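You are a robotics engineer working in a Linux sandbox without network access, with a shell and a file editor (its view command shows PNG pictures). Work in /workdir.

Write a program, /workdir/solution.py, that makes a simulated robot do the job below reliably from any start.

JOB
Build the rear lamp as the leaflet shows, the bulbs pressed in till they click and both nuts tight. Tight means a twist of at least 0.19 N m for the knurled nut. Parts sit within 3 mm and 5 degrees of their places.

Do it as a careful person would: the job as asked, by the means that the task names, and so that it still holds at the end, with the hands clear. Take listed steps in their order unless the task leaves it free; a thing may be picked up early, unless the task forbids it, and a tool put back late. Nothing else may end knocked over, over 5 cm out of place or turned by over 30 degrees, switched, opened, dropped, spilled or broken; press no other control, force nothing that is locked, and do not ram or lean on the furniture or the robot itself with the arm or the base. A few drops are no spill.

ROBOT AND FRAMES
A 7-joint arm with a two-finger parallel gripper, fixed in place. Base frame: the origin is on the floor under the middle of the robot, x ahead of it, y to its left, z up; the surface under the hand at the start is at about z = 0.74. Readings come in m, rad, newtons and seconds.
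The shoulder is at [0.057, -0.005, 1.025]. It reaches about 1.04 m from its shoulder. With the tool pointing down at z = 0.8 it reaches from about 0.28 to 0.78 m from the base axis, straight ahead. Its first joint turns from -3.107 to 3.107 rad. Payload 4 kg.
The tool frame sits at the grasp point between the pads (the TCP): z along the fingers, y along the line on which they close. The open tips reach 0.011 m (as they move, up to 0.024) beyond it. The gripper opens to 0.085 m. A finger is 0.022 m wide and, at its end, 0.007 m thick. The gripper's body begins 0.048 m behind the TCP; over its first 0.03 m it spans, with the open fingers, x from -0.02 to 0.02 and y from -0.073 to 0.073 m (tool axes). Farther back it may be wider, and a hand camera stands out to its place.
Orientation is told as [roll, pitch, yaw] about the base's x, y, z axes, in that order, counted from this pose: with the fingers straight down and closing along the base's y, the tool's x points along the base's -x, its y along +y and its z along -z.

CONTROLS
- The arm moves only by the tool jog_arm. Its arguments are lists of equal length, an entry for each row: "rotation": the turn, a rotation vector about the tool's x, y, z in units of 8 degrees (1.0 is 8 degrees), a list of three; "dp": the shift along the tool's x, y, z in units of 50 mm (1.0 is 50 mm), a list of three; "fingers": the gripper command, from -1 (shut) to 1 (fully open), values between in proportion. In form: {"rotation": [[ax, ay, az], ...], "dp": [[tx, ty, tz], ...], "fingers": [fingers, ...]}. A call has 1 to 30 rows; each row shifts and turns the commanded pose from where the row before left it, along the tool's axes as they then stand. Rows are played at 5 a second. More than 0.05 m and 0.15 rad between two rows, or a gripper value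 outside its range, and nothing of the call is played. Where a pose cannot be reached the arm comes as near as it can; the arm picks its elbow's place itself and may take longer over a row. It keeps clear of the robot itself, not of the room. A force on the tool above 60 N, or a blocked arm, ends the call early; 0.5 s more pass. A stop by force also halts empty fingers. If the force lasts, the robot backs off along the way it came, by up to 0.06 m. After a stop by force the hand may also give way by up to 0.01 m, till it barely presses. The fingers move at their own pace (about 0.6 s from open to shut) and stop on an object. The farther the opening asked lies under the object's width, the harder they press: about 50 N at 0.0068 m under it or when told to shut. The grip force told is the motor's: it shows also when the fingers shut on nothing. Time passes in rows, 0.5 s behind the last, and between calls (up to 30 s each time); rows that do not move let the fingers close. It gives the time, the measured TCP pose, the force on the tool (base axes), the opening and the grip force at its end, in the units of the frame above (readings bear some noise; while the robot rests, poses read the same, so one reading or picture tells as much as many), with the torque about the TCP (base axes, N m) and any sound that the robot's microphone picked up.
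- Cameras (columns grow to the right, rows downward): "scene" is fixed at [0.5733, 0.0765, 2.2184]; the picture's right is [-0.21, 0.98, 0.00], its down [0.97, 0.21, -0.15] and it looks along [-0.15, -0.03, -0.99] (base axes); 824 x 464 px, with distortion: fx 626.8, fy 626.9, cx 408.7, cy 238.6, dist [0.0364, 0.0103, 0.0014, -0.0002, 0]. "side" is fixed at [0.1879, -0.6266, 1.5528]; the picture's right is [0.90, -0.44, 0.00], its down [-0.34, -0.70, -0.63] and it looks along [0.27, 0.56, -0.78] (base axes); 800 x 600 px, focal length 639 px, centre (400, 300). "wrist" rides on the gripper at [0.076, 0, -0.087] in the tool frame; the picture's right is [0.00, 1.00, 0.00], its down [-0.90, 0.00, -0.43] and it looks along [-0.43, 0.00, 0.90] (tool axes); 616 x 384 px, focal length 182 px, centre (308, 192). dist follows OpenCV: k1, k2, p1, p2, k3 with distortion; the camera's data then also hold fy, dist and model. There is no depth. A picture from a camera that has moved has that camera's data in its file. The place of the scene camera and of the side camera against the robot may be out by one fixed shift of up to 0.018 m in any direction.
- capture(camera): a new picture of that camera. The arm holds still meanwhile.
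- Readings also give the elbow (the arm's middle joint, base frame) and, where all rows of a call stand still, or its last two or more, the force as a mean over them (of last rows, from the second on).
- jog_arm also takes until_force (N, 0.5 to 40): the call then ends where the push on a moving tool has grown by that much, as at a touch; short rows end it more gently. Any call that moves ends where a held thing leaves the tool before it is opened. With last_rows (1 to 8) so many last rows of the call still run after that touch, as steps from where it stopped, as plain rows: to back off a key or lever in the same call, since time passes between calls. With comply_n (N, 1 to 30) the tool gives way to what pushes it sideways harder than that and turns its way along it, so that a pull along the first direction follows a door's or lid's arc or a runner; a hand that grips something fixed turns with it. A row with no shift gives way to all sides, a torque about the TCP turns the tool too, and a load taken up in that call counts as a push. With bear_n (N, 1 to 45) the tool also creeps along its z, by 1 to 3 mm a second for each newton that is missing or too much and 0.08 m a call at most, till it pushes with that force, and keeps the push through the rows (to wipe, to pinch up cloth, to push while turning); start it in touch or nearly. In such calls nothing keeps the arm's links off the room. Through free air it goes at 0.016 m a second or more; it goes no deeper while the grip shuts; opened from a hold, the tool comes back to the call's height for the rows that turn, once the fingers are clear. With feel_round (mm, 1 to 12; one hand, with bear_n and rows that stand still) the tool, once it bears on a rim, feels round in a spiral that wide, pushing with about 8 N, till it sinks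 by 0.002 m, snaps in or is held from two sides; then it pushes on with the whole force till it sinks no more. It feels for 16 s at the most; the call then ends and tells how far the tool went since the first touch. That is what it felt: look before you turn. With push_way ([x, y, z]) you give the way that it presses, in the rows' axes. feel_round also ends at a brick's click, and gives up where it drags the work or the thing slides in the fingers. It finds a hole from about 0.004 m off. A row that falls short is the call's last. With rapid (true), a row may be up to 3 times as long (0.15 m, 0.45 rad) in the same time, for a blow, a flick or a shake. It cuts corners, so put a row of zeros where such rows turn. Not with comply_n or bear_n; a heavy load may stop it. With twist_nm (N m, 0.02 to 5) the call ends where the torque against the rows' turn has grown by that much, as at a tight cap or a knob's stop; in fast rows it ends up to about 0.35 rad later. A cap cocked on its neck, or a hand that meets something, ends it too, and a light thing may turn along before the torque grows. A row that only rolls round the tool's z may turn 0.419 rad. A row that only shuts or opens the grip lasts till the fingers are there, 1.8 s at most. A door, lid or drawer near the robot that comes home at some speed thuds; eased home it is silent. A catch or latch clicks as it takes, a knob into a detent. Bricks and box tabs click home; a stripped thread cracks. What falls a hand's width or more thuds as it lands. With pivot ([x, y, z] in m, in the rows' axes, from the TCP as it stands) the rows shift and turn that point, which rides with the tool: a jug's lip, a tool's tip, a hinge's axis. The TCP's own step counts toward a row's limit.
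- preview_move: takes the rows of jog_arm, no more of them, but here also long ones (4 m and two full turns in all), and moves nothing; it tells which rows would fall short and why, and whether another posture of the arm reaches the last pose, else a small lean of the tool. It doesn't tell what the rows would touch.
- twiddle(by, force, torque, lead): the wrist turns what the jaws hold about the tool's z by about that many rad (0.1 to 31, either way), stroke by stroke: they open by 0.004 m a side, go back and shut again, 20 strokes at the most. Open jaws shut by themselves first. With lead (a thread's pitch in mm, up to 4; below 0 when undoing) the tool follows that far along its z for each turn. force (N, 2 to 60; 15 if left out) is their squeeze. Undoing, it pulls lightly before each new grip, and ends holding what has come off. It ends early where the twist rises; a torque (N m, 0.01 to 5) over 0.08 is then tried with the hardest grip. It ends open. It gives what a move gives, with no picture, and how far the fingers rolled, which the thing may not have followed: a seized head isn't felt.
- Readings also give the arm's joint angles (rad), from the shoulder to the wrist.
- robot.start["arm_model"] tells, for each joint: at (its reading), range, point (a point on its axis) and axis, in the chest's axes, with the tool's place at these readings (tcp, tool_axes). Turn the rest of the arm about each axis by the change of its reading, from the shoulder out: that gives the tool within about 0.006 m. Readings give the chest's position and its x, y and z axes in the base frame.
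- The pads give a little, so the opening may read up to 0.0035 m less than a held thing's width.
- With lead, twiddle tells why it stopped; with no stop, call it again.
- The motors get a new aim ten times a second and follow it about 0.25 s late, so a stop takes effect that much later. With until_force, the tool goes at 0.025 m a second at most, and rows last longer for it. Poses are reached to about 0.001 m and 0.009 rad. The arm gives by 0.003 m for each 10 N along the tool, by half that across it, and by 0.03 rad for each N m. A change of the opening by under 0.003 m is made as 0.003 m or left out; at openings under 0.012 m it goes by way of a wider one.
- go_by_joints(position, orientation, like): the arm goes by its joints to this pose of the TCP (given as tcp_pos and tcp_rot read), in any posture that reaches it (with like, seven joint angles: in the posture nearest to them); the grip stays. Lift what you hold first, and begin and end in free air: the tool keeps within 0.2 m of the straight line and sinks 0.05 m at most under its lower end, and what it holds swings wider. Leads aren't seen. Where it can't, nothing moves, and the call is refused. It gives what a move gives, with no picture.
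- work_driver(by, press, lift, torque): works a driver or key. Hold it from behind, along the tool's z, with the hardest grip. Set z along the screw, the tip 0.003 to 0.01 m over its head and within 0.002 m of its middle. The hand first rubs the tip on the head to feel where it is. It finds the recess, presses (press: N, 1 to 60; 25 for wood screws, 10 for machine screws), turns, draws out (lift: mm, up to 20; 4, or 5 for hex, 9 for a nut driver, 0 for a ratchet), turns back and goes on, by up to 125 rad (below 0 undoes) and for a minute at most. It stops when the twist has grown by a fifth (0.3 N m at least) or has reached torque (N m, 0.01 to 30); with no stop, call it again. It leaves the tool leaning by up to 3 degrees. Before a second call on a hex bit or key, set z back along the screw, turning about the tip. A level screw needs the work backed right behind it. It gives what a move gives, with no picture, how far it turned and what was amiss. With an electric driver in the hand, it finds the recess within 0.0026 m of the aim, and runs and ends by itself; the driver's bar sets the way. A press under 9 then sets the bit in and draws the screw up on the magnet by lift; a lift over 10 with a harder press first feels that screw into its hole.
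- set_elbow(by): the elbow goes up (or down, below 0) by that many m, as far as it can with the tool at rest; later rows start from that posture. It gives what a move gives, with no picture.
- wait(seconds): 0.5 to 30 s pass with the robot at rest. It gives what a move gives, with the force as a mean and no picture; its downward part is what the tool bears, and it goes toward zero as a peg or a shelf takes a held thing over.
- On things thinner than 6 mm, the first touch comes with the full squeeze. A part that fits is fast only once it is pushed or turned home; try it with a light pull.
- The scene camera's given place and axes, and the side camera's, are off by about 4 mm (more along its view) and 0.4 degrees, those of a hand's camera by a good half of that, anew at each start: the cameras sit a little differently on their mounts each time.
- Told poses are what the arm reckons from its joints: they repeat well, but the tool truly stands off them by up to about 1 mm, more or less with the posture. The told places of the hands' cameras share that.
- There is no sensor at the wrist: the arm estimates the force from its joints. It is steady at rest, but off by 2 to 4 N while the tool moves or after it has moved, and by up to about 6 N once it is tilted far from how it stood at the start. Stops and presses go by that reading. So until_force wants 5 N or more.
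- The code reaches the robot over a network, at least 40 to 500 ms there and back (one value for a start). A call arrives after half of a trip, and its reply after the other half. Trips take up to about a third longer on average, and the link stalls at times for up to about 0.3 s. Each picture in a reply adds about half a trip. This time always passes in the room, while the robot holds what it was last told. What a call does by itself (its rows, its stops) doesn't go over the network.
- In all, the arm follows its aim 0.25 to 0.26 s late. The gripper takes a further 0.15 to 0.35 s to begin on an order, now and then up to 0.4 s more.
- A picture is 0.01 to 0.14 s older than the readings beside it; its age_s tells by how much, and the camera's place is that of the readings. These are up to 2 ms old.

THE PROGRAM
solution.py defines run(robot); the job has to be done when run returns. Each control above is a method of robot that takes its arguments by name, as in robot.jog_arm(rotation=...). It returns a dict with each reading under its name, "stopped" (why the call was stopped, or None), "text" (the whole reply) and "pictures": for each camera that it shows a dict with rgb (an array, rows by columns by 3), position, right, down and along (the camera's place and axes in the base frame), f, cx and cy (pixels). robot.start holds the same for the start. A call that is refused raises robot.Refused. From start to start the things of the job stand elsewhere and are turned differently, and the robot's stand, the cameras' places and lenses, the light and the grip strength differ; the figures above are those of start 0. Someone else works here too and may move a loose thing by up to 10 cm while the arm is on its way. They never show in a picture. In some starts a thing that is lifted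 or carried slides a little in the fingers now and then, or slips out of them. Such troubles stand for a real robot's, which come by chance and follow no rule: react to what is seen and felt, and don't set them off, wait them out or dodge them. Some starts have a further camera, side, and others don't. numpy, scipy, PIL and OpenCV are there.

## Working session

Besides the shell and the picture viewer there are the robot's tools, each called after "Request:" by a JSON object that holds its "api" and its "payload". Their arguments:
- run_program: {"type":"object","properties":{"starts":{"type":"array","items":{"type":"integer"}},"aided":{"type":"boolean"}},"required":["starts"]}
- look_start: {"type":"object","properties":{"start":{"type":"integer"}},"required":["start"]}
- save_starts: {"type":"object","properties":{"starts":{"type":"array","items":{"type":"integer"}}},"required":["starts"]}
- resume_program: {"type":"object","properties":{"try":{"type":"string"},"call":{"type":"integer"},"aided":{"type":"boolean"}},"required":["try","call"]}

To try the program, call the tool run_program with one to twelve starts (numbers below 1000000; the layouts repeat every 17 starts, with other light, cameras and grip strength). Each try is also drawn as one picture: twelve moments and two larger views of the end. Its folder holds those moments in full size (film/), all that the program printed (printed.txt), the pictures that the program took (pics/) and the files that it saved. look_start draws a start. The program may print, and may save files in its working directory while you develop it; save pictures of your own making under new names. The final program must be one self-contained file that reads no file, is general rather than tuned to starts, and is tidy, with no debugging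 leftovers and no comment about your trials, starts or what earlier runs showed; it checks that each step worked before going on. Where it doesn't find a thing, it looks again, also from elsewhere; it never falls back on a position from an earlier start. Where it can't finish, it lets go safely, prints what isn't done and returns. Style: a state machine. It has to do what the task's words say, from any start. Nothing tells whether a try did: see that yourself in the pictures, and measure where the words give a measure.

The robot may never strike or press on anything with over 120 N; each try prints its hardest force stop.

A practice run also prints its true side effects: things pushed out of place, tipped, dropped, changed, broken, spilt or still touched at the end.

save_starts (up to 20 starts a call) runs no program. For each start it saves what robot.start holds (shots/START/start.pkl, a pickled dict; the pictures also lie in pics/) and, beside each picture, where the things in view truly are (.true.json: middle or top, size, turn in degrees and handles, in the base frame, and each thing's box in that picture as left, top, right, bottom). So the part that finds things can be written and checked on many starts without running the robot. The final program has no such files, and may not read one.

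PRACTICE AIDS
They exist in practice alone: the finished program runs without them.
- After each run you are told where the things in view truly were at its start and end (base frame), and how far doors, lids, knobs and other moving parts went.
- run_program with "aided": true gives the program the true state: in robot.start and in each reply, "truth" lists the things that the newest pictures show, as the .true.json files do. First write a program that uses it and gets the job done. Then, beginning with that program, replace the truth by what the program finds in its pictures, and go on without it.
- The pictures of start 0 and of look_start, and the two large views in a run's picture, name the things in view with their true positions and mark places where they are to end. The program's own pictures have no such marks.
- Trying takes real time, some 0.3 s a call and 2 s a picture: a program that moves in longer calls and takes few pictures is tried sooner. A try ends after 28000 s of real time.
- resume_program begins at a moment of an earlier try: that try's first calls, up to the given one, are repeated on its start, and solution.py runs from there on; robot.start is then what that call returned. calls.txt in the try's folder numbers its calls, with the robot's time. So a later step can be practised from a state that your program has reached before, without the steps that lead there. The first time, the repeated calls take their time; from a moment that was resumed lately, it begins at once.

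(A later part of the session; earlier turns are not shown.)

```bash
cd /workdir; cat exp/common.py exp/e5.py exp/e6.py exp/e7.py; cat dev.py t7.py t9.py shots.py mont.py
```

```text
np.set_printoptions(precision=4,suppress=True,linewidth=200)
def show(arm,tag=''):
    r=arm.reply
    print(tag,'t',r['clock'],'p',arm.pose.p,'err',((arm.pose.p-arm.aim.p)*1000).round(1),(turn_of(arm.pose.R@arm.aim.R.T)*1000).round(0),'F',arm.force,'T',r['torque'],'w',r['width'],r['gripper_force'],'q',arm.joints.round(2),r['stopped'],arm.heard)
    known={'stopped','text','clock','tcp_pos','tcp_rot','wrist_force','mean force','torque','width','gripper_force','joint angles','elbow','chest position','chest axes','truth','pictures','arm_model',"joints allow a turn about the tool's z of"}
    ex={k:v for k,v in r.items() if k not in known}
    if ex: print('    ',ex)
def look_pose(target,dist,yaw,pitch,off=0.0):
    R=tool_axes(yaw,pitch); d=R@vec(-math.sin(off),0,math.cos(off))
    return Pose(np.array(target)-dist*d-R@vec(0.076,0,-0.087),R)
import pickle
class X:
    def __init__(s,robot):
        s.robot=robot; s.arm=Arm(robot); s.mount=Mount(); s.shots=[]; s.truth=robot.start.get('truth')
    def look(s,tag=''):
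        s.arm.play([s.arm.aim]*2)
        r=s.robot.capture(camera='wrist'); p=r['pictures']['wrist']; s.truth=r.get('truth')
        v=View(p,s.arm.width,s.mount); s.shots.append((tag,p,s.arm.width,s.mount.true.p,s.mount.true.R)); return v
    def save(s): pickle.dump(s.shots,open('shots.pkl','wb'))
    def true(s,name):
        return [t for t in s.arm.reply['truth'] if name in t['name']]
    def calib(s,H):
        vs=[]
        for yaw,pitch,dist,off in [(-1.57,0,0.17,0.1),(-3.14,0,0.17,0.1),(-3.14,0.3,0.17,0.3)]:
            s.arm.travel(look_pose(H.p,dist,yaw,pitch,off),0.9); vs.append(s.look('cal'))
        s.mount.true,s.H,f=calibrate(vs,s.mount,H); print('cal',s.mount.true.p,turn_of(s.mount.true.R@s.mount.told.R.T),s.H.p,s.H.yaw,f.share)
    def known(s):
        s.mount.true=Pose(s.mount.told.p+[-0.0009,-0.00183,-0.0052],turn([0.0005,0.0026,-0.0039])@s.mount.told.R); s.H=upright([0.4901,0.0495,0.7717],1.571)
    def plate(s,part,guess,off=0.031,yaw=math.pi,under=0.002):
        arm=s.arm; arm.grip(0.078)
        R=tool_axes(guess.yaw+yaw); sg=round(R[:,0]@guess.R[:,0])
        arm.travel(Pose(guess((sg*off,0,0.1)),R),0.88)
        v=s.look(part.name); P,f=fit_pose([v],part.edges,guess,[.004,.004,.004,.05,.02,.03]); print('plate',P.p,P.yaw,f.share)
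        g=Pose(P((sg*off,0,tip_reach(0.058)-under)),tool_axes(P.yaw+yaw))
        arm.move(g.raised(0.02)); arm.move(g,0.01); arm.settle(g); arm.rest(); show(arm,'before'); arm.grip(0.0); show(arm,'grip')
        held=arm.pose.inv()@P
        arm.move(arm.aim.raised(0.03),0.01); arm.rest(); show(arm,'lifted')
        H=s.H
        T=upright(H((0,0,STUD_TOP+0.003)),H.yaw)
        if part is BEZEL: T=upright(H((0,0,0.049)),H.yaw)
        if arm.kin.ease(T@held.inv())<0.5: T=upright(T.p,H.yaw+math.pi)
        arm.travel((T@held.inv()).shifted(H.R[:,1]*0.07),0.88)
        v=s.look('beside'); P,f=fit_pose([v],part.edges,v.tool@held,[.003,.002,.003,.01,.03,.02]); h2=v.tool.inv()@P
        print('held',(h2.p-held.p)*1000,turn_of(held.R.T@h2.R)*1000,f.share,f.spread*1000); held=h2
        v.hide(P(part.body)); H2,f=fit_pose([v],housing_edges,H,[.002,.002,.001,1e-5,1e-5,.005],(3,1.5,1.5)); print('housing',H2.p,H2.yaw,f.share,f.spread*1000)
        arm.travel(T@held.inv(),0.8)
        for k in range(5):
            v=s.look('over'); P,f=fit_pose([v],part.edges,v.tool@held,[.001,.001,.001,.003,.01,.005],(3,1.5,1.5)); h2=v.tool.inv()@P
            e=P([(STUD_X,0,0),(-STUD_X,0,0)])-T([(STUD_X,0,0),(-STUD_X,0,0)])
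            print('over',(h2.p-held.p)*1000,turn_of(held.R.T@h2.R)*1000,round(f.share,2),'err',(e*1000).round(2).tolist()); held=h2
            if np.abs(e[:,:2]).max()<0.0003: break
            arm.move(T@P.inv()@arm.aim)
        arm.move(arm.aim.raised(-0.01),0.001,until_force=6); show(arm,'thread'); s.look('threaded')
        arm.move(arm.aim.raised(-(T.p[2]-H.p[2]-part.seat-0.01+0.003)),0.003,until_force=6); show(arm,'down')
        v=s.look('down'); P,f=fit_pose([v],part.edges,v.tool@held,[.002,.002,.003,.01,.03,.01]); print('down',H.inv()(P.p)*1000,turn_of(P.R),f.share)
        arm.grip(0.07); show(arm,'open'); arm.travel(look_pose(H.p,0.17,-3.14,0,0.1),0.87)
        v=s.look('done'); P,f=fit_pose([v],part.edges,upright(H((0,0,part.seat)),H.yaw),[.002,.002,.003,.01,.03,.01]); print('done',H.inv()(P.p)*1000,turn_of(P.R),f.share,s.true(part.name))
def brief(arm):
    print('   |',[l for l in arm.reply['text'].splitlines() if l.split(':')[0] not in ('clock','tcp_pos','tcp_rot','wrist_force','torque','width','gripper_force','joint angles','elbow','chest position','chest axes',"joints allow a turn about the tool's z of")])
def lying(c,yaw):
    R=turn(UP*yaw)@turn([0,BULB_LIES,0])
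    return Pose(np.array(c)-R[:,2]*0.019,R)
def find_bulb(x,c):
    arm=x.arm
    arm.travel(max((look_pose(c,0.16,bearing(c)+math.pi+k,0,0.4) for k in (0,1.57,-1.57)),key=arm.kin.ease),0.9)
    v=x.look('bulb'); best=None
    for k in range(12):
        P,f=fit_pose([v],BULB.edges,lying((c[0],c[1],0.7485),k*math.pi/6),[.0003,.003,.003,.3,.01,1e-5],(4,3,1.5,1.5))
        if best is None or f.count>best[1].count: best=P,f
    P,f=best; print('bulb',P((0,0,0.019)),P.R[:,2],f.share,f.count); return P
def relocate(x,c,to,yaw):
    arm=x.arm; arm.grip(0.04); P=find_bulb(x,c)
    g=max((Pose(P((0,0,0.026))+UP*(tip_reach(0.018)-0.006),tool_axes(bearing(P.R[:,2])+k)) for k in (0,math.pi)),key=arm.kin.ease)
    arm.travel(g.raised(0.02),0.86); arm.move(g,0.005); v=x.look('at'); held=v.tool.inv()@P; arm.grip(0.016); show(arm,'grip')
    T=lying((to[0],to[1],0.749),yaw)@held.inv(); print(arm.kin.ease(T))
    arm.travel(T.raised(0.01),0.86); arm.move(T,0.003,until_force=6); show(arm,'down'); arm.grip(0.04); arm.move(arm.aim.raised(0.05)); x.look('left'); print(x.true('bulb'))
def bulb(x,c,sx,opening=0.016,iy=2.3):
    arm=x.arm; H=x.H; arm.grip(0.04)
    P=find_bulb(x,c)
    yaw=bearing(P.R[:,2]); R=tool_axes(yaw,-0.785)
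    tipc=P((0,0,0.022))+UP*0.002
    g=Pose(tipc-R[:,2]*tip_reach(0.018),R); print('ease',arm.kin.ease(g))
    back=g@Pose((0,0,-0.03))
    arm.travel(back,0.88); v=x.look('pre')
    P,f=fit_pose([v],BULB.edges,P,[.0003,.002,.002,.1,.01,1e-5],(4,3,1.5,1.5)); print('bulb',P((0,0,0.019)),P.R[:,2],f.share,f.count)
    yaw=bearing(P.R[:,2]); R=tool_axes(yaw,-0.785)
    tipc=P((0,0,0.022))+UP*0.002
    g=Pose(tipc-R[:,2]*tip_reach(0.018),R)
    arm.move(g@Pose((0,0,-0.02))); arm.move(g,0.005); v=x.look('at'); show(arm,'at')
    held=v.tool.inv()@P
    arm.grip(opening); show(arm,'grip')
    arm.move(arm.aim.raised(0.04),0.01); v=x.look('lifted'); show(arm,'lifted')
    P,f=fit_pose([v],BULB.edges,v.tool@held,[.001,.001,.002,.05,.03,1e-5],(4,3,1.5,1.5)); h2=v.tool.inv()@P
    print('held',held.inv()(h2.p)*1000,turn_of(held.R.T@h2.R)*1000,f.share,f.spread*1000); held=h2
    S=H((sx,0,SOCKET_TOP))
    def over(h):
        R=tool_axes(iy,0.7); R=turn(swing((R@held.R)[:,2],UP))@R
        return Pose(S+UP*h-R@held.p,R)
    print('ease',arm.kin.ease(over(0.003)))
    arm.travel(over(0.012),0.9); arm.move(over(0.003),0.005)
    for k in range(3):
        v=x.look('over'); P,f=fit_pose([v],BULB.edges,v.tool@held,[.0005,.0005,.002,.03,.02,1e-5],(3,1.5,1.5)); h2=v.tool.inv()@P
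        e=S+UP*0.003-P.p
        print('held',held.inv()(h2.p)*1000,turn_of(held.R.T@h2.R)*1000,f.share,f.spread*1000,'err',e*1000,P.R[:,2]); held=h2
        if norm(e[:2])<0.0006: break
        arm.move(arm.aim.shifted(0.7*e))
    arm.move(arm.aim.raised(-0.012),0.001,until_force=6); show(arm,'in'); v=x.look('in'); print('depth',(S-(v.tool@held).p)*1000)
    arm.grip(0.028); show(arm,'open'); x.look('open')
    arm.move(arm.aim@Pose((0,0,-0.04)),0.01); x.look('back'); print(x.true('bulb'))
    R=tool_axes(math.pi,0); arm.travel(Pose(S+UP*(0.035+tip_reach(0)),R),0.9); arm.grip(0.0)
    arm.move(Pose(S+UP*(0.012+tip_reach(0)),R),0.002,until_force=6); show(arm,'touch'); arm.heard=''
    arm.move(arm.aim.raised(-0.008),0.002)
    while not arm.heard and arm.force[2]<50:
        arm.move(arm.aim.raised(-0.002),0.001); print(arm.force,arm.heard)
    arm.move(arm.aim.raised(0.06)); x.look('after'); print(x.true('bulb')); arm.heard=''
def lens(x,part,c):
    arm=x.arm; H=x.H; arm.grip(0.07)
    P=upright((c[0],c[1],0.74)); R=tool_axes(bearing(c)+math.pi)
    arm.travel(Pose(P((0,0,0.1)),R),0.89); v=x.look('lens')
    P,f=fit_pose([v],part.edges,P,[.003,.003,.001,1e-5,1e-5,1e-5]); print('lens',P.p,f.share,f.spread*1000)
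    g=Pose(P((0,0,0.012+tip_reach(0.046))),R); arm.move(g.raised(0.02)); arm.move(g,0.01); v=x.look('at'); held=v.tool.inv()@P
    arm.grip(0.044); show(arm,'grip'); arm.move(arm.aim.raised(0.04),0.01); v=x.look('lifted')
    P,f=fit_pose([v],part.edges,v.tool@held,[.002,.002,.002,.02,.02,1e-5],(4,3,1.5,1.5)); h2=v.tool.inv()@P
    print('held',held.inv()(h2.p)*1000,turn_of(held.R.T@h2.R)*1000,f.share,f.spread*1000); held=h2
    S=H((part.x,0,0.014)); R=tool_axes(H.yaw)
    over=lambda h:Pose(S+UP*h-R@held.p,R)
    arm.travel(over(0.035),0.9); arm.move(over(0.01),0.01)
    for k in range(3):
        v=x.look('over'); P,f=fit_pose([v],part.edges,v.tool@held,[.0005,.0005,.001,.01,.01,1e-5],(3,1.5,1.5)); h2=v.tool.inv()@P
        e=S+UP*0.01-P.p
        print('held',held.inv()(h2.p)*1000,turn_of(held.R.T@h2.R)*1000,f.share,f.spread*1000,'err',e*1000,P.R[:,2]); held=h2
        if norm(e[:2])<0.0005: break
        arm.move(arm.aim.shifted(0.7*e))
    arm.move(arm.aim.raised(-0.014),0.001,until_force=6); show(arm,'in'); v=x.look('in'); print('depth',(S-(v.tool@held).p)*1000)
    arm.grip(0.06); arm.move(arm.aim.raised(0.05)); v=x.look('after'); print(x.true(part.name))
    P,f=fit_pose([v],part.edges,upright(S),[.002,.002,.002,.02,.02,1e-5],(4,3,1.5,1.5)); print('done',(P.p-S)*1000,P.R[:,2],f.share)
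def run(robot):
    x=X(robot); x.known()
    try:
        relocate(x,vec(.313,-.045,.749),(0.6,0.0),1.57)
        bulb(x,vec(.6,0,.749),0,iy=2.3)
        lens(x,LENSES[0],(0.347,-0.193))
        lens(x,LENSES[1],(0.375,-0.397))
        lens(x,LENSES[2],(0.578,-0.36))
        x.plate(BEZEL,upright([.503,.481,.754],.02),under=-0.0003)
    except Trouble as t: print('trouble',t)
    finally: x.save()
def brief(arm):
    print('   |',[l for l in arm.reply['text'].splitlines() if l.split(':')[0] not in ('clock','tcp_pos','tcp_rot','wrist_force','torque','width','gripper_force','joint angles','elbow','chest position','chest axes')])
def nut(x,c,sx):
    arm=x.arm; H=x.H; arm.grip(0.045); part=NUT
    P=upright((c[0],c[1],0.74)); R=tool_axes(bearing(c)+math.pi)
    arm.travel(Pose(P((0,0,0.07)),R),0.89); v=x.look('nut')
    P,f=fit_pose([v],part.edges,P,[.003,.003,.0003,1e-5,1e-5,1e-5]); print('nut',P.p,f.share,f.spread*1000)
    g=Pose(P((0,0,0.006+tip_reach(0.026))),R); arm.move(g,0.01); v=x.look('at')
    P,f=fit_pose([v],part.edges,P,[.002,.002,.0003,1e-5,1e-5,1e-5],(3,1.5,1.5)); print('nut',P.p,f.share,f.spread*1000); held=v.tool.inv()@P; print(held.p*1000)
    arm.move(arm.aim.shifted(flat(P.p-v.tool.p)*0.8)); v=x.look('at'); held=v.tool.inv()@P; print(held.p*1000)
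    arm.grip(0.023); show(arm,'grip'); arm.move(arm.aim.raised(0.04),0.01); v=x.look('lifted')
    P,f=fit_pose([v],part.edges,v.tool@held,[.002,.002,.0005,.01,.01,1e-5],(4,3,1.5,1.5)); h2=v.tool.inv()@P
    print('held',held.inv()(h2.p)*1000,turn_of(held.R.T@h2.R)*1000,f.share,f.spread*1000); held=h2
    S=H((sx,0,STUD_TOP)); R=tool_axes(math.pi)
    over=lambda h:Pose(S+UP*h-R@held.p,R)
    arm.travel(over(0.02),0.9); v=x.look('high'); arm.move(over(0.003),0.01)
    for k in range(3):
        v=x.look('over'); P,f=fit_pose([v],part.edges,v.tool@held,[.0005,.0005,.0003,.01,.01,1e-5],(3,1.5,1.5)); h2=v.tool.inv()@P
        e=S+UP*0.003-P.p
        print('held',held.inv()(h2.p)*1000,turn_of(held.R.T@h2.R)*1000,f.share,f.spread*1000,'err',e*1000,P.R[:,2]); held=h2
        if norm(e[:2])<0.0004: break
        arm.move(arm.aim.shifted(0.6*e))
    arm.move(arm.aim.raised(-0.018),0.001,until_force=5); show(arm,'in'); brief(arm); v=x.look('in'); print('depth',(S-(v.tool@held).p)*1000, x.true('nut'))
    for k in range(5):
        arm.call('twiddle',by=31 if k else 6,force=15,torque=0.25,lead=1.0); show(arm,'tw'); brief(arm); arm.opening=arm.width; v=x.look('tw'); print(x.true('nut'))
        if arm.stopped: break
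def run(robot):
    x=X(robot); x.known()
    try:
        nut(x,(0.616,-0.14),-STUD_X)
    except Trouble as t: print('trouble',t)
    finally: x.save()
def brief(arm):
    print('   |',[l for l in arm.reply['text'].splitlines() if l.split(':')[0] not in ('clock','tcp_pos','tcp_rot','wrist_force','torque','width','gripper_force','joint angles','elbow','chest position','chest axes')])
def nut(x,c,sx):
    arm=x.arm; H=x.H; arm.grip(0.045); part=NUT
    P=upright((c[0],c[1],0.74)); R=tool_axes(bearing(c)+math.pi)
    arm.travel(Pose(P((0,0,0.07)),R),0.89); v=x.look('nut')
    P,f=fit_pose([v],part.edges,P,[.003,.003,.0003,1e-5,1e-5,1e-5]); print('nut',P.p,f.share,f.spread*1000)
    g=Pose(P((0,0,0.006+tip_reach(0.026))),R); arm.move(g,0.01); v=x.look('at')
    P,f=fit_pose([v],part.edges,P,[.002,.002,.0003,1e-5,1e-5,1e-5],(3,1.5,1.5)); print('nut',P.p,f.share,f.spread*1000); held=v.tool.inv()@P; print(held.p*1000)
    arm.move(arm.aim.shifted(flat(P.p-v.tool.p)*0.8)); v=x.look('at'); held=v.tool.inv()@P; print(held.p*1000)
    arm.grip(0.023); show(arm,'grip'); arm.move(arm.aim.raised(0.04),0.01); v=x.look('lifted')
    P,f=fit_pose([v],part.edges,v.tool@held,[.002,.002,.0005,.01,.01,1e-5],(4,3,1.5,1.5)); h2=v.tool.inv()@P
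    print('held',held.inv()(h2.p)*1000,turn_of(held.R.T@h2.R)*1000,f.share,f.spread*1000); held=h2
    S=H((sx,0,STUD_TOP)); R=tool_axes(math.pi)
    over=lambda h:Pose(S+UP*h-R@held.p,R)
    arm.travel(over(0.02),0.9); v=x.look('high'); arm.move(over(0.003),0.01)
    for k in range(3):
        v=x.look('over'); P,f=fit_pose([v],part.edges,v.tool@held,[.0005,.0005,.0003,.01,.01,1e-5],(3,1.5,1.5)); h2=v.tool.inv()@P
        e=S+UP*0.003-P.p
        print('held',held.inv()(h2.p)*1000,turn_of(held.R.T@h2.R)*1000,f.share,f.spread*1000,'err',e*1000,P.R[:,2]); held=h2
        if norm(e[:2])<0.0004: break
        arm.move(arm.aim.shifted(0.6*e))
    arm.move(arm.aim.raised(-0.018),0.001,until_force=5); show(arm,'in'); brief(arm); v=x.look('in'); print('depth',(S-(v.tool@held).p)*1000, x.true('nut'))
    for k in range(5):
        arm.call('twiddle',by=31,force=15,torque=0.25,lead=1.0); show(arm,'tw'); brief(arm); arm.opening=arm.width; v=x.look('tw'); print(x.true('nut'),x.true('bezel'))
        if arm.stopped: break
def run(robot):
    x=X(robot); x.known()
    try:
        arm=x.arm; x.look(); print(x.true('bezel')); first=arm.pose; arm.move(arm.aim.raised(0.06))
        nut(x,(0.594,-0.25),STUD_X); second=arm.pose
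        for g in (first,second,first):
            arm.travel(Pose(g.p,tool_axes(math.pi)),0.88)
            arm.call('twiddle',by=20,force=15,torque=0.3,lead=1.0); show(arm,'tw'); brief(arm); arm.opening=arm.width; v=x.look('tw'); print(x.true('nut'),x.true('bezel'))
        arm.travel(look_pose(x.H.p,0.15,math.pi,0.5,0.3),0.9); x.look('side')
    except Trouble as t: print('trouble',t)
    finally: x.save()
import pickle, sys, glob, os, json
src=''.join(open(f).read() for f in sorted(glob.glob('/workdir/src/*.py')))
exec(compile(src,'/workdir/v/all.py','exec')); open('/workdir/v/all.py','w').write(src)
np.set_printoptions(precision=4,suppress=True,linewidth=200)
def draw(view,pts,sc=3,crop=None,im=None,col=(255,0,255)):
    if im is None: im=cv2.resize(view.rgb.clip(0,255).astype(np.uint8),None,fx=sc,fy=sc,interpolation=cv2.INTER_CUBIC)
    if pts is not None and len(pts):
        for (u,v),s in zip(view.project(pts),view.sees(pts)):
            if abs(u)<5000 and abs(v)<5000: cv2.circle(im,(int(round(((u+0.5)*sc-0.5)*16)),int(round(((v+0.5)*sc-0.5)*16))),14,col if s else (255,255,0),-1,cv2.LINE_AA,4)
    if crop is not None: im=im[int(crop[1]*sc):int(crop[3]*sc),int(crop[0]*sc):int(crop[2]*sc)]
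    return im
def around(view,pt,half,hy=None):
    u,v=view.project(np.array(pt)); hy=hy or half
    u=int(np.clip(u,half,view.size[0]-half)); v=int(np.clip(v,hy,view.size[1]-hy)); return (u-half,v-hy,u+half,v+hy)
def sheet(f,ims,cols,labels=None):
    h=max(i.shape[0] for i in ims); w=max(i.shape[1] for i in ims)
    rows=(len(ims)+cols-1)//cols; M=np.zeros((rows*h,cols*w,3),np.uint8)
    for k,i in enumerate(ims):
        M[k//cols*h:k//cols*h+i.shape[0],k%cols*w:k%cols*w+i.shape[1]]=i if i.ndim==3 else i[...,None]
        if labels: cv2.putText(M,str(labels[k]),(k%cols*w+3,k//cols*h+14),0,0.5,(255,255,0),1)
    cv2.imwrite(f,M[:,:,::-1])
def rounded(hl,hw,rc,z,step=0.006):
    P=[];T=[]
    for s in (1,-1):
        for x in np.linspace(-1,1,41)*(hl-rc): P.append((x,s*hw,z)); T.append((-s,0,0))
        for y in np.linspace(-1,1,7)*(hw-rc): P.append((s*hl,y,z)); T.append((0,s,0))
        for t in (1,-1):
            for a in np.linspace(0.25,1.32,3): P.append((s*(hl-rc+rc*math.cos(a)),t*(hw-rc+rc*math.sin(a)),z)); T.append((-t*math.sin(a),s*math.cos(a),0))
    T=np.array(T,float); return np.array(P),T,np.cross(T,UP)
def fit_general(views,geo,p0,sig,reaches=(6,3,1.5,1.5),least=10):
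    """geo(p,i)->(points,tangents,use,camera)"""
    names=list(sig); s=np.array([sig[k] for k in names]); u=np.zeros(len(s))
    P=lambda u:{**p0,**{k:p0.get(k,0)+u[j]*s[j] for j,k in enumerate(names)}}
    for reach in reaches:
        M=[]
        for i,v in enumerate(views):
            pts,tan,use,cam=geo(P(u),i); v.camera=cam
            px,n,st,seen=v.find_edges(pts,tan,reach); g=use&seen&(st>least); M.append((g,px[g],n[g]))
        def res(u,split=False):
            p=P(u); out=[]
            for i,v in enumerate(views):
                pts,_,_,cam=geo(p,i); g,px,n=M[i]; out.append(np.einsum('ij,ij->i',v.project(pts[g],cam)-px,n)+p.get('bias',0))
            return out if split else np.concatenate(out)
        sc=max(0.3,reach/4)
        for _ in range(3):
            r=res(u); J=np.stack([(res(u+1e-3*e)-r)*1e3 for e in np.eye(len(u))],1)
            for _ in range(4):
                w=1/(1+(r/sc)**2)/(3*sc)**2; H=J.T@(J*w[:,None])+np.eye(len(u)); st=-np.linalg.solve(H,J.T@(w*r)+u); u=u+st; r=r+J@st
    return P(u),res(u,True),dict(zip(names,np.sqrt(np.diag(np.linalg.inv(H)))*s))
from dev import *
def truth(s):
    T={}
    for f in glob.glob(f'shots/{s}/pics/*.true.json'):
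        for t in json.load(open(f))['things']: T[(t['name'],tuple(t['centre']))]=t
    return list(T.values())
if __name__=='__main__':
  for s in range(17,37):
    st=pickle.load(open(f'shots/{s}/start.pkl','rb'))
    print(s,st['tcp_pos'],st['tcp_rot'],np.round(st['joint angles'],1))
    out=[]
    for t in truth(s):
        c=np.array(t['centre']); d=flat(c)-[0.06,0,0]
        if t['name'][5:] in('gasket','reflector','bezel'):
            out.append('%s d=%.2f rel=%d z=%.3f t=%d'%(t['name'][5:8],norm(d),(t['yaw']-math.degrees(bearing(d))+90)%180-90,c[2],t['tilt']))
        elif t['name']=='leaflet': out.append('leaf %s %s %s'%(t['centre'],t['yaw'],t['size']))
        elif norm(d)>0.7 or norm(d)<0.3: out.append('%s d=%.2f'%(t['name'],norm(d)))
    print('     ','; '.join(out))
from dev import *
TAB=vec(110,140,156)
def table_colour(px):
    u=(px[:,2]-px[:,0])/(px.sum(1)+30)
    px,u=px[px.sum(1)>150],u[px.sum(1)>150]
    c=np.percentile(u,88)
    for _ in range(4): c=u[abs(u-c)<0.025].mean()
    return np.median(px[abs(u-c)<0.025],0)
S={}
for s in range(37):
    st=pickle.load(open(f'shots/{s}/start.pkl','rb')); v=View(st['pictures']['scene'])
    T=json.load(open(f'shots/{s}/pics/000_scene.true.json'))['things']
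    g=np.array([heading(a)*r+UP*0.74 for a in np.arange(-1,1.4,0.02) for r in np.arange(0.3,0.9,0.01)])
    g=g[v.sees(g)]; ref=table_colour(v.sample(v.rgb,v.project(g)))
    im=v.rgb*TAB/ref
    def add(n,p):
        c=v.sample(im,v.project(np.array(p))); ss=c.sum(1)+30
        S.setdefault(n,[]).append(np.median(np.stack([(c[:,0]-c[:,2])/ss,(2*c[:,1]-c[:,0]-c[:,2])/ss,c.sum(1)/TAB.sum()],1),0))
    for t in T:
        if 'box' not in t or t['name']=='leaflet': continue
        b=t['box']; c=np.array(t['centre']); n=t['name']
        x0,y0,x1,y1=b; pat=im[max(y0,0):y1,max(x0,0):x1].reshape(-1,3); ss=pat.sum(1)+30
        f=np.stack([(pat[:,0]-pat[:,2])/ss,(2*pat[:,1]-pat[:,0]-pat[:,2])/ss,pat.sum(1)/TAB.sum()],1)
        if 'bulb' in n:
            if len(f)>20: S.setdefault(n,[]).append(np.median(f[np.argsort(-f[:,0])[:int(0.1*(0.038*v.focal[0]/1.1)**2)]],0))
        elif 'lens' in n or 'nut' in n:
            cx,cy=(x0+x1)//2,(y0+y1)//2; r=max(2,(x1-x0)//4); pat=im[cy-r:cy+r+1,cx-r:cx+r+1].reshape(-1,3); ss=pat.sum(1)+30
            if len(ss): S.setdefault(n,[]).append(np.median(np.stack([(pat[:,0]-pat[:,2])/ss,(2*pat[:,1]-pat[:,0]-pat[:,2])/ss,pat.sum(1)/TAB.sum()],1),0))
        else:
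            P=upright(c,math.radians(t['yaw'])); add(n,P([(x,y,0) for x in(-0.11,-0.1,0.1,0.11) for y in(-0.01,0,0.01)]))
    print(s,ref,end='; ')
print()
for n,a in S.items(): print(n,len(a)); print(np.percentile(a,[0,5,25,50,75,95,100],axis=0).T.round(2))
import sys
from dev import *
def shots(run):
    out=[]
    for s in pickle.load(open(glob.glob(f'/workdir/runs/{int(run):03d}_*/shots.pkl')[0],'rb')):
        m=Mount(); m.true=Pose(s[3],s[4]); v=View(s[1],s[2],m); v.tag=s[0]; out.append(v)
    return out
if __name__=='__main__':
    V=shots(sys.argv[1]); print([(i,v.tag) for i,v in enumerate(V)])
    if len(sys.argv)>2:
        idx=eval(sys.argv[2]); crop=eval(sys.argv[3]); sc=float(sys.argv[4]); cols=int(sys.argv[5])
        sheet('v/a.png',[draw(V[i],None,sc,crop) for i in idx],cols,[f'{i} {V[i].tag}' for i in idx])
#!/usr/bin/env python3
"""mont.py out cols scale [crop x0,y0,x1,y1] files..."""
import sys,cv2,numpy as np,os
out,cols,sc=sys.argv[1],int(sys.argv[2]),float(sys.argv[3]); a=sys.argv[4:]; crop=None
if a[0]=='crop': crop=list(map(int,a[1].split(','))); a=a[2:]
ims=[]
for f in a:
    im=cv2.imread(f)
    if crop: im=im[crop[1]:crop[3],crop[0]:crop[2]]
    im=cv2.resize(im,None,fx=sc,fy=sc,interpolation=cv2.INTER_CUBIC if sc>1 else cv2.INTER_AREA)
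    cv2.putText(im,os.path.basename(f)[:-4],(4,14),0,0.5,(0,255,255),1); ims.append(im)
h=max(i.shape[0] for i in ims); w=max(i.shape[1] for i in ims)
rows=(len(ims)+cols-1)//cols; M=np.zeros((rows*h,cols*w,3),np.uint8)
for k,i in enumerate(ims): M[k//cols*h:k//cols*h+i.shape[0],k%cols*w:k%cols*w+i.shape[1]]=i
cv2.imwrite(out,M)
```

```bash
cd /workdir; python3 mont.py v/a.png 3 0.8 $(for s in 0 1 2 3 4 5 6 7 8; do echo shots/$s/pics/000_scene.png; done); python3 mont.py v/b.png 3 0.8 $(for s in 9 10 11 12 13 14 15 16; do echo shots/$s/pics/000_scene.png; done); ls shots/0 shots/0/pics; cat shots/0/pics/000_scene.true.json | head -c 3000
```

```text
shots/0:
pics
start.pkl

shots/0/pics:
000_scene.json
000_scene.png
000_scene.true.json
000_side.json
000_side.png
000_side.true.json
000_wrist.json
000_wrist.png
000_wrist.true.json
{"time_s": 0.0, "things": [{"name": "lamp gasket", "centre": [0.5, 0.255, 0.756], "size": [0.28, 0.058, 0.004], "yaw": -2.0, "tilt": 0, "foot_top_z": [0.754, 0.758], "box": [462, 255, 512, 378]}, {"name": "lamp reflector", "centre": [0.499, 0.361, 0.762], "size": [0.28, 0.058, 0.016], "yaw": 9.0, "tilt": 0, "foot_top_z": [0.754, 0.77], "box": [518, 264, 547, 389]}, {"name": "amber lens", "centre": [0.347, -0.193, 0.756], "size": [0.053, 0.053, 0.032], "yaw": 124.0, "tilt": 0, "foot_top_z": [0.74, 0.772], "box": [303, 202, 325, 225]}, {"name": "red lens", "centre": [0.375, -0.397, 0.756], "size": [0.053, 0.053, 0.032], "yaw": 115.0, "tilt": 0, "foot_top_z": [0.74, 0.772], "box": [214, 195, 239, 218]}, {"name": "white lens", "centre": [0.578, -0.36, 0.756], "size": [0.053, 0.053, 0.032], "yaw": -82.0, "tilt": 0, "foot_top_z": [0.74, 0.772], "box": [208, 282, 233, 305]}, {"name": "lamp bezel", "centre": [0.503, 0.481, 0.757], "size": [0.28, 0.058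, 0.006], "yaw": 1.0, "tilt": 0, "foot_top_z": [0.754, 0.76], "box": [562, 277, 605, 402]}, {"name": "lamp bulb", "centre": [0.613, 0.122, 0.749], "size": [0.018, 0.018, 0.038], "yaw": -168.0, "tilt": 85, "foot_top_z": [0.736, 0.761], "box": [412, 346, 429, 358]}, {"name": "lamp bulb", "centre": [0.313, -0.045, 0.749], "size": [0.018, 0.018, 0.038], "yaw": 82.0, "tilt": 85, "foot_top_z": [0.736, 0.761], "box": [373, 203, 382, 220]}, {"name": "lamp bulb", "centre": [0.412, -0.112, 0.749], "size": [0.018, 0.018, 0.038], "yaw": 144.0, "tilt": 85, "foot_top_z": [0.736, 0.761], "box": [332, 240, 349, 252]}, {"name": "knurled nut", "centre": [0.616, -0.14, 0.748], "size": [0.026, 0.026, 0.017], "yaw": -62.0, "tilt": 0, "foot_top_z": [0.74, 0.757], "box": [303, 324, 315, 335]}, {"name": "knurled nut", "centre": [0.594, -0.25, 0.748], "size": [0.026, 0.026, 0.017], "yaw": -117.0, "tilt": 0, "foot_top_z": [0.74, 0.757], "box": [258, 304, 271, 316]}]}
```

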